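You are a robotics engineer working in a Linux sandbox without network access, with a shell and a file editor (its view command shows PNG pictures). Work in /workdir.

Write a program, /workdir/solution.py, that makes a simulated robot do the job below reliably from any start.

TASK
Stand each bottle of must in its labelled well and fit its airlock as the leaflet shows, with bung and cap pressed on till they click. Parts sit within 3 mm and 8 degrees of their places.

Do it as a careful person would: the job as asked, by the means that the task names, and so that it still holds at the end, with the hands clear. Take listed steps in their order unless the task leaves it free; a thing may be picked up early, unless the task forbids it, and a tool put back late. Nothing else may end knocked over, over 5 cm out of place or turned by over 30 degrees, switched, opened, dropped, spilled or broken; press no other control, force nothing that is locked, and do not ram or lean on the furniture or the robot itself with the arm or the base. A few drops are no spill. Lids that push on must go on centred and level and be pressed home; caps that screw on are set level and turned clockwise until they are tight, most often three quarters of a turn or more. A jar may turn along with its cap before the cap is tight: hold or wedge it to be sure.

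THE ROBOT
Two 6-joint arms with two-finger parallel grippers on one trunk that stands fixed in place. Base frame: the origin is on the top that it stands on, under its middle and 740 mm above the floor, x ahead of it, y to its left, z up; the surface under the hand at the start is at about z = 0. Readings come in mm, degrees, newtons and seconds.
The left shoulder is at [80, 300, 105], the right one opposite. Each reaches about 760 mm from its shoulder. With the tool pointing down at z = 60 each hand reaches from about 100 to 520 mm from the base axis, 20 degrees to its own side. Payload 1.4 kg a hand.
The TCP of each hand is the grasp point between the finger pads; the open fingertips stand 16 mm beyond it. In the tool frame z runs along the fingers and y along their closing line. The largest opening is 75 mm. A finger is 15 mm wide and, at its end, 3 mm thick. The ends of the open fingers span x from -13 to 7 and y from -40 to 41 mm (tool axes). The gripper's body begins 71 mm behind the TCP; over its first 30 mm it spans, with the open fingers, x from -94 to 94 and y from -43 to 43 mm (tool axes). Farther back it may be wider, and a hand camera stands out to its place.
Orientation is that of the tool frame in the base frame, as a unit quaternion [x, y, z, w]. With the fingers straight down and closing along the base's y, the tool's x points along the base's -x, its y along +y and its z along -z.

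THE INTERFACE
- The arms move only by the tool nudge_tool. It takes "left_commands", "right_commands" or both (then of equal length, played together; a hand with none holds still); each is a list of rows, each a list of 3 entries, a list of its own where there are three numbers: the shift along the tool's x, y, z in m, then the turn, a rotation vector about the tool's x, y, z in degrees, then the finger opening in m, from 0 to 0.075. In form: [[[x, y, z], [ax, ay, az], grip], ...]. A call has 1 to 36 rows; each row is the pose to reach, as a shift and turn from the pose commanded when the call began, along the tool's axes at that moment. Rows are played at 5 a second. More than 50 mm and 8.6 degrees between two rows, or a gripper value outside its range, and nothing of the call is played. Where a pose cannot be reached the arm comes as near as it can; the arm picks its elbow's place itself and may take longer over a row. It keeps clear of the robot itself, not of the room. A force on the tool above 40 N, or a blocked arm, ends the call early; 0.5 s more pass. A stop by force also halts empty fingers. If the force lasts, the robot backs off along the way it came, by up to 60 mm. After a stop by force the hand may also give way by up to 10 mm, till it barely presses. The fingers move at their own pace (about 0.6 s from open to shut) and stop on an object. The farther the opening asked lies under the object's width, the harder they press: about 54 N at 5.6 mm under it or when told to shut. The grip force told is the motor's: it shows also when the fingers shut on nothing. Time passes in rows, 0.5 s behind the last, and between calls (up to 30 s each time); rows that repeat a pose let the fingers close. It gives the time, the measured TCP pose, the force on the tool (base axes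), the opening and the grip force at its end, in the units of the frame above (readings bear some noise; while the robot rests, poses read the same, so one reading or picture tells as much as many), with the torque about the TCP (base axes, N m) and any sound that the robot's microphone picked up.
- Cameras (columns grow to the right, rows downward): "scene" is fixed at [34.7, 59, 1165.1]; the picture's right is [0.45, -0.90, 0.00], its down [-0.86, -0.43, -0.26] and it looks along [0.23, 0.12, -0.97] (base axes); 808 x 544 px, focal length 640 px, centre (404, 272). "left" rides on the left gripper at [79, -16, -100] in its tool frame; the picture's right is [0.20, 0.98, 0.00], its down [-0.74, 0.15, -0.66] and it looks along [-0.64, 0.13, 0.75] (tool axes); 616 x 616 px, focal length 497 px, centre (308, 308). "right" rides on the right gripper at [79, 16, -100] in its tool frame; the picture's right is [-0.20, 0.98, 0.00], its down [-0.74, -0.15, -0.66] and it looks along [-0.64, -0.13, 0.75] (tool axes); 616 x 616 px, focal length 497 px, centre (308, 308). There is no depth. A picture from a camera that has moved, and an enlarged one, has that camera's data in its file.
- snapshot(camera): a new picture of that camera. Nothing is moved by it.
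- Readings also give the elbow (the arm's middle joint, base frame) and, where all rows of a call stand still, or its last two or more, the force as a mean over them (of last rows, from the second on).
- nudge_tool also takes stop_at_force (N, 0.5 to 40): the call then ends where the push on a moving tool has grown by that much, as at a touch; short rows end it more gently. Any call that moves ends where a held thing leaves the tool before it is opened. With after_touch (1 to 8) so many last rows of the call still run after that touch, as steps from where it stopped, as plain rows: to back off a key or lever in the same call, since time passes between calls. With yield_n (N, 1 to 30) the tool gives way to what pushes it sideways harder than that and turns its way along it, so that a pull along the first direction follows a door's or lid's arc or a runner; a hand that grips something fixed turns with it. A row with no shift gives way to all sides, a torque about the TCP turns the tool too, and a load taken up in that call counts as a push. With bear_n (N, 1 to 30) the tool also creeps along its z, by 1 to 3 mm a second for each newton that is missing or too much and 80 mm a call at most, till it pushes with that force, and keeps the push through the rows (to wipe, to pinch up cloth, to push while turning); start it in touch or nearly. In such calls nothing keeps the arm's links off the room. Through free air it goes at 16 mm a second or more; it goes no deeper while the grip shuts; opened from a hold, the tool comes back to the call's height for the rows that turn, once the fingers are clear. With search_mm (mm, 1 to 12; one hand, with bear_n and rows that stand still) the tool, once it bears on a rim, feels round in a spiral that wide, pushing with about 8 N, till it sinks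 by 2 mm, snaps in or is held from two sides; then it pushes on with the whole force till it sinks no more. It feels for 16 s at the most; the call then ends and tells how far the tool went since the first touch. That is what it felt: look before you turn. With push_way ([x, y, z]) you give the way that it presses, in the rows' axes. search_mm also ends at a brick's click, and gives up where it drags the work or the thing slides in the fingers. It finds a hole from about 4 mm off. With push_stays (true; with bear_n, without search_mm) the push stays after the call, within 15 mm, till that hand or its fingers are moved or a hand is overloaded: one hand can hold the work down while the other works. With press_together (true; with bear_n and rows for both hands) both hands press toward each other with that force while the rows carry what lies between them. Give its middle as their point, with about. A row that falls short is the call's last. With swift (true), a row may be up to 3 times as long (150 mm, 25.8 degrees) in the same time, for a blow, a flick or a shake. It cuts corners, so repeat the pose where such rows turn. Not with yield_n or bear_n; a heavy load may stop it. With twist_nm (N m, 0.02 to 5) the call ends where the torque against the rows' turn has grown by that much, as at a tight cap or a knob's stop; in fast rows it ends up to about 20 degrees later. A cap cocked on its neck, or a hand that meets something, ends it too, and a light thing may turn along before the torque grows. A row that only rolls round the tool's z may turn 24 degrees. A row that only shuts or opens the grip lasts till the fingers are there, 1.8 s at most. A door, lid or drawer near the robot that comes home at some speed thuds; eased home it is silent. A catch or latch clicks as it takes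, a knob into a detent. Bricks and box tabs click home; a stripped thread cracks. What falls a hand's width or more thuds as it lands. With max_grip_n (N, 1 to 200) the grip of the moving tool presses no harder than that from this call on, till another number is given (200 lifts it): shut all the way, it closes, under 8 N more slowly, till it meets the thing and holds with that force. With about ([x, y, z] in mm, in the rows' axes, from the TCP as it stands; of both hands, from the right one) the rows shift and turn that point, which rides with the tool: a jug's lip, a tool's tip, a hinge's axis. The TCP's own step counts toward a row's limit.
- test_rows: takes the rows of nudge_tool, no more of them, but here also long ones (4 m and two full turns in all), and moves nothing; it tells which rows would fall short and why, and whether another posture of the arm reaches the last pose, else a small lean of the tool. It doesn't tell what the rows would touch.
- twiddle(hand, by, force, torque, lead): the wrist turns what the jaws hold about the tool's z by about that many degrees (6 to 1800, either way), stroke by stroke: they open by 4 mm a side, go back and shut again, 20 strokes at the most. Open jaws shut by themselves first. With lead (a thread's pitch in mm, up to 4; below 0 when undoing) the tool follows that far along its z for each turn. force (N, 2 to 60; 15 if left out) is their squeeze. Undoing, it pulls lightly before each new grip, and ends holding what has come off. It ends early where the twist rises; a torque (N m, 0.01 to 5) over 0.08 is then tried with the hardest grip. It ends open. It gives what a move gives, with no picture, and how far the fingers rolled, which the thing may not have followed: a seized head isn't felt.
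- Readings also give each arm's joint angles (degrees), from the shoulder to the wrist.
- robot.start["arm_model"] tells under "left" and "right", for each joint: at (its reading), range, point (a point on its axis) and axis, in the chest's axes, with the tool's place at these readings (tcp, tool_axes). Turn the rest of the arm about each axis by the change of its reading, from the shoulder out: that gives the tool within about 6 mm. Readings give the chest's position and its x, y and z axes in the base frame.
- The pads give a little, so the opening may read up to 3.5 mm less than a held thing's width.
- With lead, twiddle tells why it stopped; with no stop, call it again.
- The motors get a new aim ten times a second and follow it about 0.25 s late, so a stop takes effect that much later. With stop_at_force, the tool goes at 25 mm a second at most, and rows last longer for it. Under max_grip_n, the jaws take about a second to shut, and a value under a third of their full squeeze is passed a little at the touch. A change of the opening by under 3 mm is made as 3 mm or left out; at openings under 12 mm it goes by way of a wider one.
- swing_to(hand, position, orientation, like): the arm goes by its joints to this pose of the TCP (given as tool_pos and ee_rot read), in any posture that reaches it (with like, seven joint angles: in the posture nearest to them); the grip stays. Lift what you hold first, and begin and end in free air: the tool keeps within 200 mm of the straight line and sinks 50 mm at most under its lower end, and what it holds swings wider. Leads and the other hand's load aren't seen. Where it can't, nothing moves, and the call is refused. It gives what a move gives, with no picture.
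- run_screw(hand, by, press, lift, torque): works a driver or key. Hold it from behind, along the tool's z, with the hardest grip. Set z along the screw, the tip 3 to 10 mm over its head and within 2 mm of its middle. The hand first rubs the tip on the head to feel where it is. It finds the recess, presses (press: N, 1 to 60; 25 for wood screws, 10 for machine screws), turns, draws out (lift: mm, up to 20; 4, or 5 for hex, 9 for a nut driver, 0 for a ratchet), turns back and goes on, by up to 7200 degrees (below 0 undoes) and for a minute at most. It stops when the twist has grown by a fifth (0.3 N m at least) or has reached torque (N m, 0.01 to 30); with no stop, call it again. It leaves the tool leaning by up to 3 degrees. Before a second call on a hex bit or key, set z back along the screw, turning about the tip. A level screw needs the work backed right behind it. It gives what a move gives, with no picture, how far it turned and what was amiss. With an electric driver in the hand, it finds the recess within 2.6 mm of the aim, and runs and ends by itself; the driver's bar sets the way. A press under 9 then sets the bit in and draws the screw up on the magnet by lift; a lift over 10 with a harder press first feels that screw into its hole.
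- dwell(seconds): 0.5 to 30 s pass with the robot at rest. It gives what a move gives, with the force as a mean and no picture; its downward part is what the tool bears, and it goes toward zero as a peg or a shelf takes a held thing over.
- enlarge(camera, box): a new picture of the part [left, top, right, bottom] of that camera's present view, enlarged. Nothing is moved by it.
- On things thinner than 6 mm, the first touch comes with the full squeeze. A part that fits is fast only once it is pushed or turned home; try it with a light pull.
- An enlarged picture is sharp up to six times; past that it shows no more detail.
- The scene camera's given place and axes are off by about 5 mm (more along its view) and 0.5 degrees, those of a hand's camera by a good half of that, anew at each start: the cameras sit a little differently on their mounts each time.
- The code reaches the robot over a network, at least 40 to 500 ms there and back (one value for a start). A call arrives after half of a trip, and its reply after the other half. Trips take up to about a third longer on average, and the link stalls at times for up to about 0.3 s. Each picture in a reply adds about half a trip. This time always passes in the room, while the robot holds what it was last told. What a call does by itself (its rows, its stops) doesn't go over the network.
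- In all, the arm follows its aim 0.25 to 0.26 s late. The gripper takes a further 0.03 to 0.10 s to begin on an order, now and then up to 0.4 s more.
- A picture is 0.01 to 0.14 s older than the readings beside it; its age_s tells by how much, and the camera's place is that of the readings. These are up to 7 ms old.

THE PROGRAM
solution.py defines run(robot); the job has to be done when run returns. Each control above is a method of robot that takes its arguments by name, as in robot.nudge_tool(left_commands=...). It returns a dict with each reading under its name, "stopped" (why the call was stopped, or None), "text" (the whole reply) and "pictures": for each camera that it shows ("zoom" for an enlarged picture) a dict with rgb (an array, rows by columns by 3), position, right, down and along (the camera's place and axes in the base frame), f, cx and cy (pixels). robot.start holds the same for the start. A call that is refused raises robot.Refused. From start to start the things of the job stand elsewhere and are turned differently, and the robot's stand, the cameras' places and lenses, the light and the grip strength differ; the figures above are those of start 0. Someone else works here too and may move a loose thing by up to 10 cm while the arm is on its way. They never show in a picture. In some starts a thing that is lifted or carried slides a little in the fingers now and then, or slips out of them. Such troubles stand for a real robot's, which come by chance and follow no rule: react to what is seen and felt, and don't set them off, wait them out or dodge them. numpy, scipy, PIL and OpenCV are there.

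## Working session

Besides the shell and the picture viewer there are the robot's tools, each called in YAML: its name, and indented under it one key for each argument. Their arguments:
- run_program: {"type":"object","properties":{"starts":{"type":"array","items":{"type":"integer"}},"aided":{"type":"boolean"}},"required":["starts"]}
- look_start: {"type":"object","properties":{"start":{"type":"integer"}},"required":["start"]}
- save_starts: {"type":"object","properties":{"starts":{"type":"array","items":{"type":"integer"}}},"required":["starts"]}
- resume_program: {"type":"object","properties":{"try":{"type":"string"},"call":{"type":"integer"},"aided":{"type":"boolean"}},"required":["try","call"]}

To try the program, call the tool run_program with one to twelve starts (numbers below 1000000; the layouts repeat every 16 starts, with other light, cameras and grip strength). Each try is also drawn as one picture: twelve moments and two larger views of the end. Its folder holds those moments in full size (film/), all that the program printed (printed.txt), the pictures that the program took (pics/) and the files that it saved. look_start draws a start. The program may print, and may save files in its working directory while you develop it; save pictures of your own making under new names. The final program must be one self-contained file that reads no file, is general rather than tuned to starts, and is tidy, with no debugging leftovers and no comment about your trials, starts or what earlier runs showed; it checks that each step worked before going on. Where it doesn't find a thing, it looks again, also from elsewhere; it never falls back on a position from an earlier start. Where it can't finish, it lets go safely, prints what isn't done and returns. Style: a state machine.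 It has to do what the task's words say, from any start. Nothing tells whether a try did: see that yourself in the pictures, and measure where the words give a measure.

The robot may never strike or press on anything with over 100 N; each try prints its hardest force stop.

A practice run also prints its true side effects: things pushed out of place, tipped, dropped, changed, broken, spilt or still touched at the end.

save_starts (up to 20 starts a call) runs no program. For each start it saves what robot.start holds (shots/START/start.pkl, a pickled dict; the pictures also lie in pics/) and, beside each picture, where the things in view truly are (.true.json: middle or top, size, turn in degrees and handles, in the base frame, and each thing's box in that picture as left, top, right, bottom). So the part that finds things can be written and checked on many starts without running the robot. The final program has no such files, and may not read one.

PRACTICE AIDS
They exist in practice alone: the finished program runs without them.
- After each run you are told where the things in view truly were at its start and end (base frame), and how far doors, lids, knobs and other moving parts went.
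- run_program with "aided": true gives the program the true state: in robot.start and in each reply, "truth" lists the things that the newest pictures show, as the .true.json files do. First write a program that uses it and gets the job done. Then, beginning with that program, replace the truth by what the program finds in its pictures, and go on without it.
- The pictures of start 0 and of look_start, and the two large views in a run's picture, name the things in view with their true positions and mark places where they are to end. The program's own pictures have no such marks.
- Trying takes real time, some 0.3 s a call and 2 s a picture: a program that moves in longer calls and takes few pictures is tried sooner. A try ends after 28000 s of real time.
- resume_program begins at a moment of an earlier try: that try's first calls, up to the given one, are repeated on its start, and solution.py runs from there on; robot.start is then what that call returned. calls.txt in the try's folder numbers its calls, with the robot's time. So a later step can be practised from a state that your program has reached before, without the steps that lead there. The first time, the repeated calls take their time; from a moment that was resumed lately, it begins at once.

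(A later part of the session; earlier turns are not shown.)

```bash
cd /workdir && wc -l src/*.py && cat src/10_base.py src/20_kin.py src/30_arm.py
```

```text
   119 src/10_base.py
   109 src/20_kin.py
   183 src/30_arm.py
   242 src/40_shapes.py
   341 src/50_vision.py
    76 src/60_cameras.py
   186 src/70_plan.py
    92 src/75_grasp.py
   192 src/77_world.py
   138 src/78_choose.py
   347 src/80_hand.py
   315 src/90_job.py
  2340 total
"""Stand three bottles of must in their labelled wells and fit their airlocks.

The scene camera gives a rough map of the table. Every grasp and every fit is then steered by the
hand's own camera, which finds the outlines of the known parts. Lengths are in mm; angles are in
degrees unless a helper says otherwise.
"""
import copy
import itertools
from dataclasses import dataclass, field

import cv2
import numpy as np
from scipy.ndimage import grey_dilation
from scipy.sparse.csgraph import dijkstra
from scipy.spatial.transform import Rotation

UP = np.array([0.0, 0.0, 1.0])


# ---------------------------------------------------------------------------------------------
# Geometry
# ---------------------------------------------------------------------------------------------

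def norm(v):
    return np.linalg.norm(v, axis=-1)


def unit(v):
    v = np.asarray(v, float)
    return v / np.maximum(norm(v), 1e-12)[..., None]


def wrap(angle):
    return (angle + 180.0) % 360.0 - 180.0


def heading(v):
    return np.degrees(np.arctan2(v[1], v[0]))


def level(azimuth):
    """The horizontal unit vector with this heading."""
    return np.array([np.cos(np.radians(azimuth)), np.sin(np.radians(azimuth)), 0.0 * azimuth])


def angle_between(a, b):
    return np.degrees(np.arccos(np.clip(unit(a) @ unit(b), -1.0, 1.0)))


def about(axis, angle):
    """Rotation matrices about the coordinate axis 0, 1 or 2, for one angle or an array of them."""
    c, s = np.cos(np.radians(angle)), np.sin(np.radians(angle))
    i, j = (axis + 1) % 3, (axis + 2) % 3
    rot = np.zeros(np.shape(angle) + (3, 3))
    rot[..., axis, axis] = 1.0
    rot[..., i, i], rot[..., i, j], rot[..., j, i], rot[..., j, j] = c, -s, s, c
    return rot


def turn(vector):
    return Rotation.from_rotvec(vector, degrees=True).as_matrix()


def turn_vector(rot):
    return Rotation.from_matrix(rot).as_rotvec(degrees=True)


def aligning(a, b):
    """The least rotation that takes the direction a to b."""
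    axis = np.cross(unit(a), unit(b))
    if norm(axis) < 1e-9:
        axis = np.cross(a, [0.6, 0.8, 0.0])
    return turn(unit(axis) * angle_between(a, b))


@dataclass
class Pose:
    pos: np.ndarray
    rot: np.ndarray = field(default_factory=lambda: np.eye(3))

    @property
    def axis(self):
        return self.rot[:, 2]

    def apply(self, points):
        return np.asarray(points, float) @ self.rot.T + self.pos

    def local(self, points):
        return (np.asarray(points, float) - self.pos) @ self.rot

    def along(self, distance):
        return self.pos + distance * self.axis

    def inverse(self):
        return Pose(-self.pos @ self.rot, self.rot.T)

    def __matmul__(self, other):
        return Pose(self.apply(other.pos), self.rot @ other.rot)

    def shifted(self, shift):
        return Pose(self.pos + shift, self.rot)

    def turned(self, rot, centre):
        return Pose(centre + rot @ (self.pos - centre), rot @ self.rot)

    def towards(self, other, share):
        return Pose(self.pos + share * (other.pos - self.pos),
                    turn(share * turn_vector(other.rot @ self.rot.T)) @ self.rot)

    def apart(self, other):
        """Distance and angle to another pose."""
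        return norm(other.pos - self.pos), norm(turn_vector(other.rot @ self.rot.T))


def tool_rot(azimuth, tilt):
    """Fingers leaning by tilt from straight down towards azimuth, their closing line level."""
    return about(2, azimuth) @ about(1, 180.0 - np.asarray(tilt, float))


# ---------------------------------------------------------------------------------------------
# The robot's kinematics and shape
# ---------------------------------------------------------------------------------------------

SIDE = {"left": 1.0, "right": -1.0}
OTHER = {"left": "right", "right": "left"}
LIMITS = np.array([[-148, 173], [-88, 118], [2, 175], [-88, 88], [2, 178], [-118, 118]], float)
SHOULDER_OUT, UPPER_ARM, WRIST = 20.0, 264.0, 74.1
FOREARM = np.array([-60.0, 0.0, 245.0])
HAND = np.array([44.0, 0.0, 166.2])
FINGERTIP = np.array([7.0, 0.0, 16.0])
WIDE_OPEN = 75.0


def arm_root(hand):
    return np.array([60.0, 300.0 * SIDE[hand], 105.0])


def links(hand, q):
    """Origins and axes of upper arm, forearm, wrist and tool, for joint angles of shape (..., 6)."""
    q, side = np.asarray(q, float), SIDE[hand]
    trunk = about(2, -side * q[..., 0])
    upper = trunk @ about(1, q[..., 1])
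    fore = upper @ about(1, q[..., 2])
    wrist = fore @ about(1, q[..., 3])
    tool = wrist @ about(0, -side * (q[..., 4] - 90.0)) @ about(2, -side * q[..., 5])
    shoulder = arm_root(hand) + SHOULDER_OUT * trunk[..., 0]
    elbow = shoulder + UPPER_ARM * upper[..., 2]
    pivot = elbow + fore @ FOREARM
    tcp = pivot + WRIST * wrist[..., 2] + tool @ HAND
    return (shoulder, upper), (elbow, fore), (pivot, wrist), (tcp, tool)


def forward(hand, q):
    return Pose(*links(hand, q)[3])


def inverse(hand, pos, rot):
    """Joint angles for tool poses of any leading shape; NaN where the arm is too short."""
    side = SIDE[hand]
    reach = pos - rot @ HAND - arm_root(hand)
    yaw = np.degrees(np.arctan2(reach[..., 1], reach[..., 0]))
    flat = about(2, -yaw) @ rot
    pitch = np.degrees(np.arctan2(flat[..., 0, 2], flat[..., 2, 2])) % 360.0
    rest = about(1, -pitch) @ flat
    out = norm(reach[..., :2]) - SHOULDER_OUT - WRIST * np.sin(np.radians(pitch))
    high = reach[..., 2] - WRIST * np.cos(np.radians(pitch))
    fore = norm(FOREARM)
    cosine = (out ** 2 + high ** 2 - UPPER_ARM ** 2 - fore ** 2) / (2 * UPPER_ARM * fore)
    bend = np.arccos(np.where(abs(cosine) <= 1, cosine, np.nan))
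    shoulder = np.degrees(np.arctan2(out, high)
                          - np.arctan2(fore * np.sin(bend), UPPER_ARM + fore * np.cos(bend)))
    elbow = np.degrees(bend + np.arctan2(-FOREARM[0], FOREARM[2]))
    return np.stack([-side * yaw, shoulder, elbow, pitch - shoulder - elbow,
                     90.0 - side * np.degrees(np.arctan2(-rest[..., 1, 2], rest[..., 2, 2])),
                     -side * np.degrees(np.arctan2(-rest[..., 0, 1], rest[..., 0, 0]))], -1)


def joint_room(q):
    """Degrees left to the nearest joint limit; a nearly straight elbow counts as a limit."""
    room = np.minimum(q - LIMITS[:, 0], LIMITS[:, 1] - q).min(-1)
    return np.nan_to_num(np.minimum(room, (q[..., 2] - 26.0) / 2), nan=-99.0)


def jacobian(hand, q):
    """Shift (mm) and turn (degrees) of the tool for one degree of each joint."""
    here = forward(hand, q)
    pos, rot = links(hand, q + 0.01 * np.eye(6))[3]
    return np.hstack([pos - here.pos, turn_vector(rot @ here.rot.T)]).T / 0.01


def beads(start, end, count):
    """A row of balls (x, y, z, radius) from one ball to another."""
    return np.linspace(np.array(start, float), np.array(end, float), count)


def hand_balls(hand, opening):
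    """Balls that cover gripper and camera, in tool axes; the fingers' come first."""
    balls = []
    for sign in (1, -1):
        y = opening / 2
        finger = np.vstack([beads([-1, y + 1.5, 11, 5], [-1, y + 4, -8, 8], 4),
                            beads([-6, y + 8, -20, 11], [-10, y + 22, -54, 19], 3),
                            beads([-17, y + 4, -6, 7], [-48, y + 13, -38, 14], 4),
                            beads([-42, y + 24, -60, 19], [-84, y + 22, -63, 20], 2)])
        balls.append(finger * [1, sign, 1, 1])
    balls += [beads([x, -36, -80, 20], [x, 36, -80, 20], 4) for x in (-10, -44, -78)]
    side = -16 * SIDE[hand]
    balls += [beads([-44, 0, -110, 33], [-44, 0, -166, 35], 3), [[-80, 0, -102, 22]],
              beads([5, side / 4, -112, 9], [58, side, -108, 9], 4), [[83, side, -105, 20]]]
    return np.vstack(balls)


FINGER_BALLS, HAND_BALLS = 26, 47
ARM_BALLS = (beads([0, 0, 60, 40], [0, 0, 264, 48], 6),
             np.vstack([[[-35, 0, 15, 50], [-72, -26, 0, 36], [-72, 26, 0, 36]],
                        beads([-60, 0, 55, 40], [-60, 0, 245, 42], 6)]),
             np.array([[-38, 0, 74, 38], [-78, 0, 74, 38], [0, 0, 35, 40]], float))


def body_balls(hand, q, tool_balls):
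    """Centres (..., n, 3) and radii (n) of the balls of a hand, followed by those of its arm."""
    frames = links(hand, q)
    groups = list(zip((frames[3],) + frames[:3], (tool_balls,) + ARM_BALLS))
    centres = [origin[..., None, :] + balls[:, :3] @ np.swapaxes(axes, -1, -2)
               for (origin, axes), balls in groups]
    return np.concatenate(centres, -2), np.concatenate([balls[:, 3] for _, balls in groups])


# ---------------------------------------------------------------------------------------------
# Moving the arms
# ---------------------------------------------------------------------------------------------

class Setback(Exception):
    """A step did not work out; the job looks again and takes it up anew."""


class Link:
    """The robot's controls, with the latest readings kept."""

    def __init__(self, robot):
        self.robot = robot
        self.readings = robot.start
        self.clicks = 0

    def call(self, control, **arguments):
        try:
            reply = getattr(self.robot, control)(**arguments)
        except self.robot.Refused as refusal:
            raise Setback(f"{control} was refused: {refusal}") from refusal
        if "left_tool_pos" in reply:
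            self.readings = reply
        self.clicks += any(sound in str(reply.get("heard")) for sound in ("snap", "click"))
        return reply

    def picture(self, camera, box=None):
        if box is None:
            return self.call("snapshot", camera=camera)["pictures"][camera]
        return self.call("enlarge", camera=camera, box=[int(b) for b in box])["pictures"]["zoom"]


class Arm:
    """One arm. Its joints stop short of their aim by friction and hang off it under load; both are
    learnt from the readings and added to the commands."""

    FRICTION = np.array([0.4, 0.8, 0.65, 0.9, 0.55, 0.7])
    SCATTER = np.array([0.1, 0.2, 0.28, 0.15, 0.1, 0.1])
    STIFFNESS = np.array([80.0, 80.0, 80.0, 10.0, 10.0, 10.0]) * 1000 * np.radians(1) ** 2
    ROWS = 36

    def __init__(self, link, hand):
        self.link, self.hand = link, hand
        self.aim = self.pose
        self.grip = WIDE_OPEN
        self.sag = np.zeros(6)
        self.weight, self.lever = 0.0, np.zeros(3)
        self.friction = self.FRICTION.copy()
        self.doubt = np.tile(np.diag([0.5, 0.04]), (6, 1, 1))

    def reading(self, name):
        return self.link.readings[f"{self.hand}_{name}"]

    @property
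    def pose(self):
        return Pose(np.array(self.reading("tool_pos")), Rotation.from_quat(self.reading("ee_rot")).as_matrix())

    @property
    def joints(self):
        coarse = np.delete(self.reading("joint angles"), 2)
        fine = self.solve(self.pose)
        return fine if np.all(abs(fine - coarse) < 0.4) else coarse

    @property
    def opening(self):
        return self.reading("opening")

    def solve(self, pose):
        return inverse(self.hand, pose.pos, pose.rot)

    def rows(self, start, poses):
        steps = [start.inverse() @ pose for pose in poses]
        return {f"{self.hand}_commands":
                [[(step.pos / 1000).tolist(), turn_vector(step.rot).tolist(), self.grip / 1000] for step in steps]}

    def play(self, poses, **options):
        """Commands the poses in turn. Returns the last reply; raises if the arm is stopped."""
        path, last = [], self.aim
        for pose in poses:
            distance, angle = last.apart(pose)
            count = int(max(distance / 45, angle / 8)) + 1
            path += [last.towards(pose, (k + 1) / count) for k in range(count)]
            last = pose
        for first in range(0, len(path), self.ROWS):
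            chunk = path[first:first + self.ROWS]
            reply = self.link.call("nudge_tool", **self.rows(self.aim, chunk), **options)
            self.aim = chunk[-1]
            if reply["stopped"] or "out of reach" in reply["text"]:
                self.aim = self.command(self.joints)
                self.doubt[:, 0, 0] += 2.0
                raise Setback(f"the {self.hand} arm was stopped: {reply['stopped'] or 'out of reach'}")
        return reply

    def hold(self, rows=3, **options):
        return self.play([self.aim] * rows, **options)

    def set_grip(self, opening, **options):
        self.grip = float(np.clip(opening, 0.0, WIDE_OPEN))
        return self.hold(2, **options)

    def carry(self, weight):
        """Bears this weight (N) from the next command on."""
        self.doubt[1:4, 0, 0] += 0.2 * abs(weight - self.weight)
        self.weight = weight

    def give(self, q, force):
        """How far the joints yield to a force on the thing in the hand."""
        slopes = jacobian(self.hand, q)
        moment = np.cross(forward(self.hand, q).rot @ self.lever, force)
        return (force @ slopes[:3] + moment @ np.radians(slopes[3:])) / self.STIFFNESS

    def command(self, q, resistance=0.0):
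        """The pose to ask for so that the joints rest at q while the thing in the hand meets a resistance (N)."""
        aim = q - self.sag - self.give(q, resistance - self.weight * UP)
        return forward(self.hand, np.clip(aim, *LIMITS.T))

    def follow(self, path, free=True):
        """Takes the joints through the rows of path, each pushed past its friction.
        free: nothing is touched on the way, so that the miss at its end may be learnt from."""
        path = np.asarray(path)
        start = self.joints
        steps = np.diff(np.vstack([start, path]), axis=0)
        ways = np.zeros_like(steps)
        for k, step in enumerate(steps):
            ways[k] = np.where(abs(step) > 0.02, np.sign(step), ways[k - 1] if k else 0.0)
        ways *= abs(path - start).max(0) > 0.06
        aims = list(path + ways * self.friction)
        aims += [aims[-1]] * 3 + [path[-1]]
        reply = self.play([self.command(q) for q in aims])
        if free:
            self.learn(ways[-1], self.joints - path[-1], abs(steps).sum(0).max())
        return reply

    def learn(self, ways, miss, travel):
        """A Kalman step on each moved joint's sag and friction."""
        self.doubt += np.diag([0.002 + min(0.02 * travel, 0.5) ** 2, 0.001])
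        for j in np.flatnonzero(ways):
            sense = np.array([1.0, -ways[j]])
            gain = self.doubt[j] @ sense / (sense @ self.doubt[j] @ sense + self.SCATTER[j] ** 2)
            change = gain * np.clip(miss[j], -4.0, 4.0)
            self.sag[j] = np.clip(self.sag[j] + change[0], -8.0, 8.0)
            self.friction[j] = np.clip(self.friction[j] + change[1], 0.1, 2.5)
            self.doubt[j] -= np.outer(gain, sense @ self.doubt[j])

    def line(self, goal, step=12.0):
        """Joint rows for a straight move of the tool that eases in and out."""
        here = self.pose
        distance, angle = here.apart(goal)
        count = int(1.3 * max(distance / step, 4 * angle / step)) + 1
        shares = 0.5 - 0.5 * np.cos(np.pi * np.arange(1, count + 1) / count)
        path = np.array([self.solve(here.towards(goal, share)) for share in shares])
        if not (abs(np.clip(path, *LIMITS.T) - path) < 2.0).all():
            raise Setback(f"the {self.hand} arm cannot reach along that line")
        return path

    def glide(self, goal, step=12.0, free=True):
        return self.follow(self.line(goal, step), free)

    def trim(self, point, goal, free=True):
        """Brings a point of the tool closer to goal. Each joint that moves adds its own scatter, so as
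        few of them move as will do."""
        weights = np.array([1.0, 1.0, 0.35, 0.4, 0.4, 0.2])
        for _ in range(3):
            q, tool = self.joints, self.pose
            slopes = jacobian(self.hand, q)
            slopes[:3] += np.cross(np.radians(slopes[3:]).T, tool.rot @ point).T
            slopes, miss = weights[:, None] * slopes, weights * np.append(goal - tool.apply(point), np.zeros(3))
            best, change = miss @ miss - 0.15, None
            for size in (1, 2, 3):
                for moved in map(list, itertools.combinations(range(5), size)):
                    step = np.zeros(6)
                    step[moved] = np.linalg.lstsq(slopes[:, moved], miss, rcond=None)[0]
                    left = np.square(slopes @ step - miss).sum() + np.square(slopes[:, moved] * self.SCATTER[moved]).sum() / 2
                    if left < best and joint_room(q + step) > -0.5:
                        best, change = left, step
            if change is None:
                return
            self.follow([q + change], free)

    def bear(self, q, resistance=0.0):
        return self.play([self.command(q, resistance)] * 4)
```

```bash
cd /workdir && cat src/75_grasp.py src/77_world.py src/78_choose.py
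```

```text
# ---------------------------------------------------------------------------------------------
# The pieces, and the ways in which a hand can meet them
# ---------------------------------------------------------------------------------------------

@dataclass(frozen=True, eq=False)
class Piece:
    """How a piece is held and how it sits on what is below it."""
    shape: object
    pad: tuple              # the point of the pads (tool x, z) that holds it
    height: float           # the place on its axis that lies there
    width: float
    squeeze: float          # N
    seat: float             # its foot's height over the bottle's foot
    entry: float            # how far over its seat it first meets the piece below
    clear: float            # how far over its seat it passes everything below
    shown: object           # what shows of it when it is seated
    below: object           # what shows of the piece below
    weight: float = 0.1     # N
    clicks: bool = False
    play: bool = False      # it sits with play, so the hand has to centre it

    @property
    def opening(self):
        return self.width + 18.0

    def grip(self, tilt):
        """Its pose in tool axes when its axis and the fingers make this angle."""
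        rot = tool_rot(0.0, tilt).T
        return Pose(np.array([self.pad[0], 0.0, self.pad[1]]) - self.height * rot[:, 2], rot)


STEPS = ("bottle", "bung", "cup", "bell", "cap")
PIECES = {
    **dict.fromkeys(FLAVOURS, Piece(BOTTLE, (-3, 3), 137, 33, 60, 0, 28, 28, Portion(BOTTLE, 40), HOLDER,
                                    weight=4.5, play=True)),
    "bung": Piece(BUNG, (0, 12), 25.5, 32, 25, 126, 16, 16, BUNG, BOTTLE, clicks=True),
    "cup": Piece(CUP, (-2, 6), 43, 34, 25, 134, 20, 20, Portion(CUP, 20), BUNG),
    "bell": Piece(BELL, (0, 12), 29.5, 19, 20, 168.3, 30, 30, Portion(BELL, 20), Portion(CUP, 20), play=True),
    "cap": Piece(CAP, (-1, 9), 16.5, 41, 25, 182, 8, 20, CAP, Portion(CUP, 20, 10), clicks=True),
}
TILTS = np.arange(-56, 141, 7)
SPINS = np.arange(-180.0, 180.0, 7.5)
STAND_OFF, RETREAT, LEEWAY = 80.0, 38.0, 20.0

# The tool's ways from a stance: (up, back along the fingers, gap needed there).
PICK_MOVES = ((0, 0, 2), (0, 30, 4), (45, 0, 4), (0, STAND_OFF, 12))


def fit_moves(piece):
    return (0, 0, 3), (0, RETREAT, 4), (piece.clear + 5, 0, 4), (piece.clear + LEEWAY, 0, 10)


def backed(tool, distance):
    return tool.shifted(-distance * tool.axis)


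@dataclass
class Stance:
    """The tool's pose when a hand holds a piece at some place, and how awkward that is."""
    hand: str
    tilt: float
    tool: Pose
    cost: float


def stances(room, piece, part, moves, tilts=TILTS, spins=SPINS):
    """The best stance for each tilt at which the hand can meet a piece, by (hand, tilt)."""
    hand, moves = room.hand, np.array(moves, float)
    grips = [piece.grip(tilt).inverse() for tilt in tilts]
    spun = part.rot @ about(2, spins)
    pos = np.vstack([part.pos + room.offset + spun @ grip.pos for grip in grips])
    rot = np.vstack([spun @ grip.rot for grip in grips])
    shifts = moves[:, 0, None, None] * UP - moves[:, 1, None, None] * rot[..., 2]
    q = inverse(hand, pos + shifts, np.broadcast_to(rot, shifts.shape + (3,)))
    fine = usable(hand, q, 1.5).all(0) & (abs(rot[:, 2, 1]) < 0.15) & (rot[:, 2, 2] < 0.2)
    if not fine.any():
        return {}
    q, pos, rot, tilt = q[:, fine], pos[fine], rot[fine], np.repeat(tilts, len(spins))[fine]
    spare = (room.gap(q, hand_balls(hand, piece.opening), low=True) - moves[:, 2:]).min(0)
    eyes = (pos + shifts[[0, -1]][:, fine]) + rot @ hand_balls(hand, 0)[-1, :3]
    heights = np.linspace(max(piece.height - 45, 4), piece.shape.top, 3)
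    hidden = 1 - room.open_to(eyes, part.along(heights[:, None]) + room.offset).mean((0, 2))
    cost = ((np.maximum(16 - spare, 0) / 5) ** 2 + (np.maximum(16 - joint_room(q).min(0), 0) / 6) ** 2 + 8 * hidden
            + (np.maximum(90 - wrist_offset(hand, q).min(0), 0) / 25) ** 2 + ((q[0, :, 4] - 90) / 35) ** 2
            + (q[0, :, 5] / 70) ** 2 + (rot[:, 2, 1] / 0.1) ** 2)
    found = {}
    for k in np.argsort(-cost):
        if spare[k] > 0:
            found[hand, tilt[k]] = Stance(hand, tilt[k], Pose(pos[k], rot[k]), cost[k])
    return found


# ---------------------------------------------------------------------------------------------
# The map of the table
# ---------------------------------------------------------------------------------------------

TABLE = lattice(range(30, 720, 3), range(-780, 880, 3), [0])


def spaced(points, step):
    return points[(np.round(points[:, :2]) % step == 0).all(1)]


CELLS = spaced(TABLE, 30)


def overhead_view(link, arms):
    """The scene camera's picture at twice its size, pieced together, with the robot masked."""
    whole = link.picture("scene")
    size = np.array(whole["rgb"].shape[1::-1])
    centre, rgb = 2 * np.array([whole["cx"], whole["cy"]]), np.zeros((*(2 * size[::-1]), 3), np.uint8)
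    for corner in itertools.product((0.0, 0.455), repeat=2):
        tile = link.picture("scene", [*(corner * size), *(np.add(corner, 0.545) * size)])
        zoom = 2 * whole["f"] / tile["f"]
        shift = centre - 0.5 - zoom * (np.array([tile["cx"], tile["cy"]]) - 0.5)
        cv2.warpAffine(tile["rgb"], np.column_stack([zoom * np.eye(2), shift]), (2 * size).tolist(), rgb,
                       cv2.INTER_LINEAR, cv2.BORDER_TRANSPARENT)
    view = View({**whole, "rgb": rgb, "f": 2 * whole["f"], "cx": centre[0], "cy": centre[1]})
    hide_robot(view, arms)
    view.tint = view.table_colour()
    return view


def hide_robot(view, arms):
    view.hide_balls(MAST[:2], 10)
    for arm in arms:
        view.hide_balls(np.vstack([arm_balls(arm.hand, arm.joints), base_balls(arm.hand)]), 12)


def parking_places(hand, eye):
    """Joint angles that hold an arm high over its own side, and the cells that each hides from eye."""
    q = np.array(list(itertools.product(range(-50, 51, 25), range(-60, 1, 15), range(35, 161, 25),
                                        range(-70, 51, 30), [90], [0])), float)
    centres, radii = body_balls(hand, q, hand_balls(hand, WIDE_OPEN)[::3])
    x, y, z = centres[..., 0], centres[..., 1] * SIDE[hand], centres[..., 2]
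    fine = ((x - radii > -300) & (x + radii < 480) & (y - radii > 90) & (y + radii < 415)).all(1)
    fine &= ((z - radii)[:, :16] > 290).all(1) & usable(hand, q) & (q[:, 1:4].sum(1) > 15)
    offsets = centres[fine] - eye
    along = offsets @ unit(CELLS + 20 * UP - eye).T
    return q[fine], (norm(offsets)[..., None] ** 2 - along ** 2 < (radii[:, None] + 15) ** 2).any(1)


class World:
    """What stands where: the holder with what is built in its wells, and everything else."""

    def __init__(self):
        self.holder = None
        self.others = []
        self.wells = {}
        self.built = dict.fromkeys(FLAVOURS, 0)
        self.misses = []
        self.interest = None
        self.look_anew()

    def look_anew(self):
        """Rates each cell by how likely it is to hide something."""
        reaches = np.array([norm(CELLS - arm_root(hand)) for hand in SIDE]).min(0)
        self.interest = (CELLS[:, 0] > 80) * (reaches > 150) * np.clip((720 - reaches) / 200, 0, 1)

    def has_seen(self, view):
        self.interest[view.shows(view.project(CELLS[:, None] + arc(20, 15, count=6))).all(1)] *= 0.1

    def name(self, flavour, step):
        return STEPS[step] if step else flavour

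    def seat(self, flavour, step):
        height = WELL_FLOOR + PIECES[self.name(flavour, step)].seat
        return Pose(self.holder.pose.apply([self.wells[flavour], 0, height]))

    def support(self, flavour, step):
        """The thing on which the piece of this step sits."""
        step -= 1 + (STEPS[step] == "cap")
        return self.holder if step < 0 else Thing(self.name(flavour, step), self.seat(flavour, step))

    def standing_on(self, flavour, step):
        """What already stands on that thing."""
        if step == 0:
            return [thing for other in FLAVOURS for thing in self.stack(other)]
        return self.stack(flavour)[3:]

    def stack(self, flavour):
        return [Thing(self.name(flavour, step), self.seat(flavour, step)) for step in range(self.built[flavour])]

    def things(self, without=None):
        """Everything but one loose thing, or but the stack of one flavour."""
        stacks = [thing for flavour in FLAVOURS if flavour != without for thing in self.stack(flavour)]
        return [thing for thing in [self.holder, *self.others, *stacks] if thing not in (None, without)]

    def loose(self, name):
        return [thing for thing in self.others if thing.name == name]

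    def likeliest(self, name):
        return sorted(self.loose(name), key=self.trust, reverse=True)[:self.expected(name)]

    def expected(self, name):
        """How many things of this name should lie about."""
        used = sum(self.name(flavour, step) == name for flavour in FLAVOURS for step in range(self.built[flavour]))
        return KINDS[name].count - used

    def missing(self):
        names = [name for name in PIECES if len(self.loose(name)) < self.expected(name)]
        return names + ["holder"] * (self.holder is None)

    def sides(self):
        """The range of y that is known to be free of walls."""
        places = [0.0] + [thing.pose.pos[1] for thing in self.things() if thing.name in PIECES]
        return min(-430.0, min(places) - 130), max(430.0, max(places) + 130)

    def trust(self, thing):
        """Things that a hand has looked for in vain count less."""
        return thing.quality * 0.6 ** sum(name == thing.name and norm(place - thing.middle) < 20
                                          for name, place in self.misses)

    def review(self, view):
        """Brings the map up to date with a view from the scene camera."""
        places = TABLE[view.inside(view.project(TABLE))]
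        self.follow_holder(view, spaced(places, 6))
        view.hide([cloud for flavour in FLAVOURS for cloud in self.stack_hulls(flavour)], 8)
        if not self.loose("leaflet"):
            self.others += detect(view, [KINDS["leaflet"]], lattice(range(540, 800, 12), range(-504, 620, 12), [0]))[:1]
        view.hide([easel.pose.apply(easel_face((-210, 210), (0, 1))) for easel in self.loose("leaflet")], 4)
        hidden = view.hidden.copy()
        view.hide(self.holder.hulls() if self.holder else [])
        self.merge(view, detect(view, [KINDS["rack"]], spaced(places, 6), 0.2), ["rack"])
        view.hidden = hidden
        self.merge(view, detect(view, [KINDS[name] for name in FLAVOURS if self.expected(name)], places, 0.15), FLAVOURS)
        view.hide([cloud for name in FLAVOURS for thing in self.loose(name) for cloud in thing.hulls()], 2)
        kinds = [kind for kind in PART_KINDS if self.expected(kind.name)]
        self.merge(view, detect(view, kinds, places, 0.25), STEPS[1:])
        self.has_seen(view)

    def supplement(self, view):
        """Adds the missing things that a hand's camera shows."""
        view.hide([cloud for thing in self.things() if thing.shape is not RACK for cloud in thing.hulls()], 12)
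        places = TABLE[view.shows(view.project(TABLE + 20 * UP)) & (norm(TABLE - view.eye.pos) < 650)]
        kinds = [kind for kind in [*KINDS.values(), *LYING.values()] if kind.name in self.missing()]
        for thing in detect(view, kinds, places):
            if thing.name == "holder":
                self.holder = self.holder or thing
            elif thing.name in self.missing() and self.trust(thing) > 0.15:
                self.others.append(thing)
        self.has_seen(view)

    def lose(self, thing):
        """Strikes out a thing that a hand has not found in its place."""
        self.others.remove(thing)
        self.misses.append((thing.name, thing.middle))

    def stack_hulls(self, flavour):
        return [cloud for thing in self.stack(flavour) for cloud in thing.hulls()]

    def follow_holder(self, view, places):
        if self.holder is not None:
            hidden = view.hidden.copy()
            view.hide([cloud for flavour in FLAVOURS for cloud in self.stack_hulls(flavour)], 4)
            result = fit(view, HOLDER, self.holder.pose, view.doubt, (6.0, 4.0, 3.0, 2.0, 1.2, 0.8))
            view.hidden = hidden
            if result.sight < 0.2:
                return
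            if result.support > 0.5:
                self.holder.pose = Pose(result.pose.pos * [1, 1, 0], about(2, heading(result.pose.rot[:, 0])))
                return
        for thing in detect(view, [KINDS["holder"]], places, 0.25)[:1]:
            if self.holder is not None and thing.pose.rot[:, 0] @ self.holder.pose.rot[:, 0] < 0:
                thing.pose = thing.pose @ Pose(np.zeros(3), about(2, 180.0))
            self.holder = thing

    def merge(self, view, found, names):
        """Keeps the likeliest of the things found and of those known before."""
        for name in names:
            things = [thing for thing in found if thing.name == name]
            for old in self.loose(name):
                self.others.remove(old)
                same = [thing for thing in things if norm(thing.middle - old.middle) < 14 and thing.lying == old.lying]
                if same:
                    same[0].quality = max(same[0].quality, old.quality)
                    continue
                if view.shows(view.project(np.vstack(old.hulls()))).mean() > 0.9:
                    old.quality *= 0.5
                things.append(old)
            self.others += [thing for rank, thing in enumerate(sorted(things, key=self.trust, reverse=True))
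                            if self.trust(thing) > (0.15 if rank < self.expected(name) else 0.45)]


# ---------------------------------------------------------------------------------------------
# Choosing the next move
# ---------------------------------------------------------------------------------------------

RELAY_COST = 14.0


@dataclass
class Move:
    """A thing goes from one stance to another: onto the stack of a flavour, or to a spot on the table."""
    thing: Thing
    pick: Stance
    put: Stance
    goal: Pose
    flavour: str
    cost: float


class Planner:
    def __init__(self, world, hands):
        self.world, self.hands = world, hands
        self.tried = []

    def room(self, side, without=None, other=None):
        """other: balls that stand for the other arm; by default it is taken as it is."""
        other = self.hands[OTHER[side]].body() if other is None else other
        return Room(side, self.world.things(without), other, self.world.sides(), self.hands[side].offset)

    def free_room(self, side, without=None):
        """The room for an arm once the other is parked."""
        return self.room(side, without, arm_balls(OTHER[side], self.hands[OTHER[side]].parking, 3))

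    def lookouts(self, stance, flavour):
        """Joint angles from which the other hand can watch a bottle go into its well, best first."""
        side, seat = OTHER[stance.hand], self.world.seat(flavour, 0)
        tools = stance.tool, stance.tool.shifted(50 * UP), backed(stance.tool, RETREAT)
        room = self.room(side, other=np.vstack([arm_balls(stance.hand, inverse(stance.hand, tool.pos, tool.rot), 3)
                                                for tool in tools]))
        points = np.vstack([seat.apply(np.vstack([arc(38, 34, count=8), arc(25, 75, count=4), arc(25, 125, count=4)])),
                            self.world.holder.pose.apply(lattice((-140, -48, 48, 140), (-46, 46), [44]))])
        return viewpoints(room, self.hands[side].camera, points + room.offset, (25, 55))

    def ways(self, piece, pose, without, moves, **options):
        """The stances of both hands at a place; those that have failed there cost more."""
        found = {}
        for side in SIDE:
            found.update(stances(self.free_room(side, without), piece, pose, moves, **options))
        for failed in self.tried:
            for stance in found.values():
                distance, angle = failed.tool.apart(stance.tool)
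                stance.cost += 5.0 * (failed.hand == stance.hand and distance < 25 and angle < 12)
        return found

    def seatings(self, flavour, step):
        piece = PIECES[self.world.name(flavour, step)]
        found = self.ways(piece, self.world.seat(flavour, step), flavour, fit_moves(piece),
                          tilts=TILTS[(TILTS > 10) & (TILTS < 96)])
        for stance in found.values():
            stance.cost += min(((stance.tilt - 32) / 12) ** 2, 25.0 if piece.clicks else 6.0)
        return found

    def urgent_first(self, flavours, step):
        """The stacks in the order of how much harder they get once the others have grown."""
        def cost(flavour):
            return min([stance.cost for stance in self.seatings(flavour, step).values()], default=99.0)

        built, losses = self.world.built, {}
        for flavour in flavours:
            now = cost(flavour)
            self.world.built = {**built, **{other: step + 1 for other in flavours if other != flavour}}
            losses[flavour] = cost(flavour) - now + 0.1 * now
            self.world.built = built
        return sorted(flavours, key=losses.get, reverse=True)

    def spots(self, thing):
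        """Free places on the table, well apart, those that both arms reach easily first."""
        low, high = self.world.sides()
        places = lattice(range(130, 560, 20), np.arange(low + 130, high - 129, 20), [15])
        space = np.min([self.free_room(side, thing).distances(places + self.hands[side].offset) for side in SIDE], 0)
        reaches = np.array([norm(places - arm_root(side)) for side in SIDE])
        cost = (np.maximum(110 - space, 0) + 0.5 * np.maximum(reaches.max(0) - 440, 0)
                + np.maximum(260 - reaches.min(0), 0))
        cost[space < thing.shape.radius + 30] = np.inf
        chosen = []
        while len(chosen) < 10 and np.isfinite(cost.min()):
            chosen.append(places[cost.argmin()] * [1, 1, 0])
            cost[norm(places - places[cost.argmin()]) < 75] = np.inf
        return chosen

    def relays(self, thing):
        """The poses in which a thing could be set down and taken anew, each with its stances."""
        piece, rests = PIECES[thing.name], [Pose(np.zeros(3))]
        if thing.shape is CUP:
            rests = [Pose(np.zeros(3), about(2, yaw)) @ LYING["cup"].rest for yaw in range(0, 360, 45)]
        poses = [rest.shifted(spot) for spot in self.spots(thing) for rest in rests]
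        return [(pose, self.ways(piece, pose, thing, PICK_MOVES, spins=SPINS[::2])) for pose in poses]

    def best_move(self, thing, picks, flavour, seatings, step):
        """The direct move of a thing, or None."""
        goal = self.world.seat(flavour, step)
        moves = [Move(thing, picks[key], seatings[key], goal, flavour, picks[key].cost + seatings[key].cost)
                 for key in picks if key in seatings]
        return min(moves, key=lambda move: move.cost, default=None)

    def relayed_move(self, thing, picks, seatings):
        """The first move of the best way by one or more spots on the table, or None."""
        relays = [(pose, ways) for pose, ways in self.relays(thing) if ways]
        remaining, moves = {key: stance.cost for key, stance in seatings.items()}, []
        for _ in range(3):
            onward = [min([ways[key].cost + remaining[key] for key in ways if key in remaining], default=np.inf)
                      for _, ways in relays]
            for (pose, ways), rest in zip(relays, onward):
                for key, put in ways.items():
                    cost = put.cost + RELAY_COST + rest
                    remaining[key] = min(remaining.get(key, np.inf), cost)
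                    if key in picks and np.isfinite(cost):
                        moves.append(Move(thing, picks[key], put, pose, None, picks[key].cost + cost))
        return min(moves, key=lambda move: move.cost, default=None)

    def laying(self, thing, key):
        """A move to the table for a thing that a hand holds at some (hand, tilt), or None."""
        moves = [Move(thing, ways[key], ways[key], pose, None, ways[key].cost)
                 for pose, ways in self.relays(thing) if key in ways]
        return min(moves, key=lambda move: move.cost, default=None)

    def choose(self, flavours, step):
        """The next move towards giving these stacks the piece of this step, or None."""
        for flavour in self.urgent_first(flavours, step):
            name, seatings = self.world.name(flavour, step), self.seatings(flavour, step)
            picks = {thing: self.ways(PIECES[name], thing.pose, thing, PICK_MOVES) for thing in self.world.likeliest(name)}
            moves = [self.best_move(thing, picks[thing], flavour, seatings, step) for thing in picks]
            if seatings and not any(move and move.cost < RELAY_COST for move in moves):
                moves += [self.relayed_move(thing, picks[thing], seatings) for thing in picks if picks[thing]]
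            if any(moves):
                return min(filter(None, moves), key=lambda move: move.cost + 4 * (1 - self.world.trust(move.thing)))
        return None
```

```bash
cd /workdir && cat src/80_hand.py
```

```text
# ---------------------------------------------------------------------------------------------
# A hand that steers by its camera
# ---------------------------------------------------------------------------------------------

FULL_GRIP, HARDEST_PUSH = 60.0, 42.0


def surroundings(shape, pose, margin):
    """Points that frame a shape with some room round it."""
    cloud = pose.apply(np.vstack(shape.hulls()))
    return np.vstack([cloud + margin * way for way in np.vstack([np.eye(3), -np.eye(3)])])


def carried_to(tool, held, goal):
    """The tool pose nearest in turn to tool that puts a held thing (in tool axes) on goal's axis and foot."""
    rot = aligning((tool @ held).axis, goal.axis) @ tool.rot
    return Pose(goal.pos - rot @ held.pos, rot)


def squared(pose):
    """The same turned solid, with its y as near the tool's y as can be."""
    x = unit(np.cross([0, 1, 0], pose.axis))
    return Pose(pose.pos, np.column_stack([x, np.cross(pose.axis, x), pose.axis]))


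def sure(result, shape, what):
    """The pose of a fit, if enough of its outline lies on edges."""
    if result.support < (0.4 if shape.top == BOTTLE.top else 0.55):
        raise Setback(f"{what} is not to be seen where it should be")
    return result.pose


def sought(view, shape, pose, spread, lean):
    return locate(view, shape, pose, spread, 3.0) if spread > 10 else track(view, shape, pose, spread, lean)


class Site:
    """The thing below a seat, with its pose in the readings of the hand that works there."""

    def __init__(self, hand, below, seat, standing):
        """below, seat and standing (the things that hide parts of below) are as on the map."""
        self.hand, self.name, self.shape = hand, below.name, hand.piece.below
        self.pose, self.seat = hand.expected(below.pose, below.shape.top), below.pose.local(seat.pos)
        self.cover = [below.pose.local(cloud) for thing in standing for cloud in thing.hulls()]

    def over(self, gap):
        return Pose(self.pose.apply(self.seat + gap * UP), self.pose.rot)

    def frame(self, pose, margin):
        if self.shape is HOLDER:
            return surroundings(HOLDER, pose, margin)
        return pose.apply(np.vstack([arc(22 + margin, self.shape.top + z) for z in (margin, -40)]))

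    def find_below(self, view, pose, spread):
        view.hide([pose.apply(cloud) for cloud in self.cover], 3.0)
        return sure(sought(view, self.shape, pose, spread, 1.0), self.shape, f"the {self.name} below")

    def sight(self, name, shape, pose, spread):
        """Finds a piece near pose and the thing below in one picture; returns the piece's pose."""
        view = self.hand.camera.look(np.vstack([surroundings(shape, pose, 8), self.frame(self.pose, spread + 3)]))
        pose = sure(track(view, shape, pose, 3.5, 2.0), shape, f"the {name}")
        view.hide([pose.apply(cloud) for cloud in shape.hulls()], 0.7)
        self.pose = self.find_below(view, self.pose, spread)
        return pose

    def settled(self, pose):
        """How far a piece that is known to rest on its seat lies beside the middle."""
        return self.over(0).local(pose.pos) * [1, 1, 0]


class WatchedSite(Site):
    """A site that the load hides from its own hand, so that the other hand looks on."""

    def __init__(self, hand, below, seat, standing, watcher):
        super().__init__(hand, below, seat, standing)
        self.watcher, self.seen = watcher, watcher.expected(below.pose, below.shape.top)

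    def sight(self, name, shape, pose, spread):
        link = self.seen @ self.pose.inverse()
        seen = link @ pose
        view = self.watcher.camera.look(np.vstack([surroundings(shape, seen, spread), self.frame(self.seen, spread)]))
        balls = arm_balls(self.hand.side, self.hand.arm.joints)
        view.hide_balls(np.column_stack([link.apply(balls[:, :3]), balls[:, 3]]), 0)
        hidden = view.hidden.copy()
        seen = sure(sought(view, shape, seen, spread, 1.0), shape, f"the {name}")
        for margin in (spread, 2.0)[spread < 10:]:
            view.hidden = hidden.copy()
            view.hide([seen.apply(cloud) for cloud in shape.hulls()], 1.5)
            self.seen = self.find_below(view, self.seen, margin)
        self.pose = self.seen.turned(aligning(seen.axis, pose.axis), seen.pos).shifted(pose.pos - seen.pos)
        self.eye = self.seen.local(view.eye.pos)
        return pose

    def settled(self, pose):
        """The known height makes up for the camera's poor sense of distance."""
        miss, ray = self.over(0).local(pose.pos), self.eye - self.seat - 50 * UP
        return miss - np.clip(miss[2], -3, 3) / ray[2] * ray


class Hand:
    """offset: how far its readings lie off the map; slant: the vertical in its readings, in the axes
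    of its first joint; load: the thing in its fingers, in tool axes."""

    def __init__(self, link, side):
        self.side = side
        self.arm = Arm(link, side)
        self.camera = HandCamera(self.arm)
        self.parking = REST
        self.offset, self.slant, self.sightings = np.zeros(3), UP, 0
        self.load = None

    @property
    def piece(self):
        return PIECES[self.load.name]

    @property
    def trunk(self):
        return about(2, -SIDE[self.side] * self.arm.joints[0])

    @property
    def plumb(self):
        return self.trunk @ self.slant

    def expected(self, pose, height):
        """How a pose of the map should read; height is where on its axis that matters."""
        return pose.turned(aligning(UP, self.plumb), pose.along(height)).shifted(self.offset)

    def compare(self, mapped, seen, height):
        """Learns from a thing of the map that the camera has found."""
        self.sightings += 1
        share = max(1 / self.sightings, 0.4)
        self.offset = self.offset + share * (seen.along(height) - mapped.along(height) - self.offset)
        if mapped.axis[2] > 0.99:
            self.slant = unit(self.slant + share * (seen.axis @ self.trunk - self.slant))

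    def balls(self):
        balls = hand_balls(self.side, max(self.arm.opening, self.arm.grip))
        return balls if self.load is None else np.vstack([balls, balls_of(self.load.shape, self.load.pose)])

    def body(self):
        """Balls that cover the arm and its load."""
        balls = [arm_balls(self.side, self.arm.joints, 3)]
        if self.load is not None:
            balls.append(balls_of(self.load.shape, self.arm.pose @ self.load.pose))
        return np.vstack(balls)

    def travel(self, room, goal):
        """Goes through free air to joint angles."""
        if np.isnan(goal).any():
            raise Setback(f"the {self.side} arm cannot reach there")
        if abs(goal - self.arm.joints).max() < 1.5:
            return
        full = self.load is not None and self.load.shape is BOTTLE
        corners = route(room, self.arm.joints, goal, self.balls(), self.load.pose.axis if full else None)
        if corners is None:
            raise Setback(f"no free way for the {self.side} arm")
        self.arm.follow(timed(corners, 4.0 if full else 6.0))

    def reachable(self, tool, centre):
        """The tool's pose, pitched a little about centre if a joint would otherwise pass its limit."""
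        options = [tool.turned(turn(angle * tool.rot[:, 1]), centre) for angle in (0, 1.5, -1.5, 3, -3, 5, -5, 7, -7)]
        return next((option for option in options if joint_room(self.arm.solve(option)) > 0.5), tool)

    def steer(self, tool, point, step, free=True):
        """Goes to a pose, with most care for one point (in tool axes)."""
        goal = tool.apply(point)
        tool = self.reachable(tool, goal)
        if norm(self.arm.pose.apply(point) - goal) > 4.0 or self.arm.pose.apart(tool)[1] > 2.0:
            self.arm.glide(tool, step, free)
        self.arm.trim(point, goal, free)

    def withdraw(self, distance):
        """Draws the fingers back along their length."""
        goal = backed(self.arm.pose, distance)
        self.arm.glide(self.reachable(goal, goal.pos))

    def rise(self, shift):
        goal = self.arm.pose.shifted(shift)
        self.arm.glide(self.reachable(goal, goal.pos))

    # -- Taking a thing

    def find(self, thing):
        """The pose of a thing of the map in the arm's readings."""
        guess = self.expected(thing.pose, thing.shape.pivot)
        view = self.camera.look(surroundings(thing.shape, guess, 28))
        pose = sure(locate(view, thing.shape, guess, 28, 8 if thing.lying else 3), thing.shape, f"the {thing.name}")
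        if thing.shape is BOTTLE and flavour_of(view, pose) != thing.name:
            raise Setback(f"that bottle does not hold the {thing.name} must")
        self.compare(thing.pose, pose, thing.shape.pivot)
        return pose

    def straddle(self, name, shape, pose, tilt):
        """Brings the open fingers round a piece, of which shape shows; returns its pose."""
        piece, start = PIECES[name], self.arm.pose
        grip = piece.grip(tilt)
        for distance, tolerance in ((30, 5.0), (0, 1.8)):
            for _ in range(4):
                goal = backed(carried_to(start, grip, pose), distance)
                pad = grip.along(piece.height)
                self.steer(goal, pad, 12.0)
                view = self.camera.look(surroundings(shape, pose, 10))
                pose = sure(track(view, shape, pose), shape, f"the {name}")
                miss = view.tool.local(pose.along(piece.height)) - pad - distance * UP
                if norm(miss) < tolerance:
                    break
        return pose

    def shut(self, name, pose):
        """Shuts the fingers on the piece at pose."""
        piece = PIECES[name]
        self.arm.set_grip(0.0, max_grip_n=piece.squeeze)
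        self.arm.hold(4)
        held = self.arm.pose.inverse() @ pose
        self.arm.lever = held.along(piece.height) * [1, 0, 1]
        self.load = Thing(name, squared(held.shifted(self.arm.lever - held.along(piece.height))))
        if not self.holds():
            raise Setback(f"the fingers have not got the {name}")

    def holds(self):
        return self.load is not None and 0.55 * self.piece.width < self.arm.opening < self.piece.width + 5

    def lift(self):
        pose = self.arm.pose @ self.load.pose
        self.arm.carry(self.piece.weight)
        self.rise(45 * (pose.axis if pose.axis[2] > 0.98 else self.plumb))
        self.see_load()

    def outline(self):
        """The shape of the load; the rubber bung gives in the grip."""
        if not self.holds():
            raise Setback(f"the {self.load.name} has left the fingers")
        share = min((self.arm.opening + 1) / self.piece.width, 1.0)
        return Squeezed(BUNG, share) if self.load.shape is BUNG else self.load.shape

    def see_load(self):
        """Measures how the load lies in the fingers."""
        shape, pose = self.outline(), self.arm.pose @ self.load.pose
        view = self.camera.look(surroundings(shape, pose, 8))
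        pose = sure(track(view, shape, pose, 3.5, 2.0), shape, f"the {self.load.name} in the hand")
        self.load.pose = squared(view.tool.inverse() @ pose)

    # -- Putting it in its place

    def measure(self, site, spread=4.0, inserted=False):
        """Where the load's foot is, from its seat."""
        shape = self.outline()
        shape = self.piece.shown if inserted and shape is self.load.shape else shape
        pose = site.sight(self.load.name, shape, self.arm.pose @ self.load.pose, spread)
        self.load.pose = squared(self.arm.pose.inverse() @ pose)
        return site.over(0).local(pose.pos)

    def lower(self, goal):
        """Takes the load to where it may touch something."""
        self.arm.glide(self.reachable(carried_to(self.arm.pose, self.load.pose, goal), goal.pos), 6.0, free=False)

    def hover(self, site, gap, tolerance, tries=5, inserted=False):
        """Centres the load over its seat; returns how far it is still off."""
        for _ in range(tries):
            self.steer(carried_to(self.arm.pose, self.load.pose, site.over(gap)), self.load.pose.pos, 8.0, not inserted)
            miss = self.measure(site, inserted=inserted) - gap * UP
            if norm(miss[:2]) < tolerance and abs(miss[2]) < tolerance + 1.5:
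                break
        return norm(miss[:2])

    def push(self, site, force):
        self.arm.bear(self.seated, force * site.pose.axis)

    def aim_at_seat(self, site):
        seat = site.over(0)
        self.seated = self.arm.solve(self.reachable(carried_to(self.arm.pose, self.load.pose, seat), seat.pos))

    def insert(self, site):
        """Lowers the load into its seat, as far as it goes without force."""
        piece = self.piece
        self.hover(site, piece.clear + 8, 4.0)
        if self.hover(site, piece.entry + 3, 1.2 if piece.play else 0.8) > 2.5:
            raise Setback(f"the {self.load.name} will not stay over its seat")
        gap = 4.0 * piece.play
        self.aim_at_seat(site)
        self.lower(site.over(gap))
        if not piece.play:
            self.push(site, 8.0 if piece.clicks else 5.0)
        if self.measure(site, 6.0, inserted=True)[2] > gap + (5.0 if piece.play or piece.clicks else 2.5):
            raise Setback(f"the {self.load.name} has not gone in")

    def centre(self, site):
        """Centres a load that sits with play. A bottle is set down; a bell drops the last bit."""
        if self.load.shape is not BOTTLE:
            self.hover(site, 2.5, 0.7, 4, inserted=True)
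            return
        aside = np.zeros(3)
        for _ in range(4):
            goal = site.over(0).shifted(site.pose.rot @ aside)
            self.steer(carried_to(self.arm.pose, self.load.pose, goal.shifted(4 * goal.axis)), self.load.pose.pos, 6.0, False)
            self.lower(goal.shifted(-4 * goal.axis))
            miss = self.measure(site, inserted=True)
            beside = site.settled(self.arm.pose @ self.load.pose)
            if norm(beside) < 1.0:
                break
            aside = (miss - beside) * [1, 1, 0]
        self.unburden()

    def unburden(self):
        """Lets the table or the seat take the load over."""
        self.arm.carry(0.0)
        self.arm.bear(self.arm.joints)

    def press(self, site, clicks):
        """Pushes ever harder until there is a click beyond the count of clicks, then eases off."""
        link = self.arm.link
        self.arm.set_grip(0.0, max_grip_n=FULL_GRIP)
        for force in np.arange(12.0, HARDEST_PUSH + 1, 3.0):
            self.push(site, force)
            if link.clicks > clicks or norm(self.arm.reading("contact_force")) > 36:
                break
        self.push(site, force / 2)
        self.push(site, 1.0)

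    def set_down(self, goal):
        """Lowers the load on to the table; goal is its pose there on the map. Returns its pose as read."""
        goal = self.expected(goal, self.piece.height)
        self.see_load()
        self.steer(carried_to(self.arm.pose, self.load.pose, goal.shifted(12 * self.plumb)), self.load.pose.pos, 8.0)
        for depth in range(3, 28, 4):
            self.lower(goal.shifted(-depth * self.plumb))
            if ((self.arm.pose @ self.load.pose).pos - goal.pos) @ self.plumb > 4.0 - depth:
                break
        self.unburden()
        return self.arm.pose @ self.load.pose

    def let_go(self):
        opening = self.piece.opening if self.load else max(self.arm.grip, self.arm.opening)
        self.load = None
        self.arm.carry(0.0)
        self.arm.set_grip(opening, max_grip_n=200)
        self.arm.hold(2)

    def inspect(self, name, site):
        """The pose of a piece that should sit on a site, and whether it sits there well."""
        piece = PIECES[name]
        pose = site.sight(name, piece.shown, site.over(0), 5.0)
        miss = site.over(0).local(pose.along(piece.shown.pivot)) - piece.shown.pivot * UP
        slack = 2.0 * (piece.shape is BOTTLE)
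        return pose, max(norm(miss[:2]), abs(miss[2])) < 2.3 + slack and angle_between(pose.axis, site.pose.axis) < 6
```

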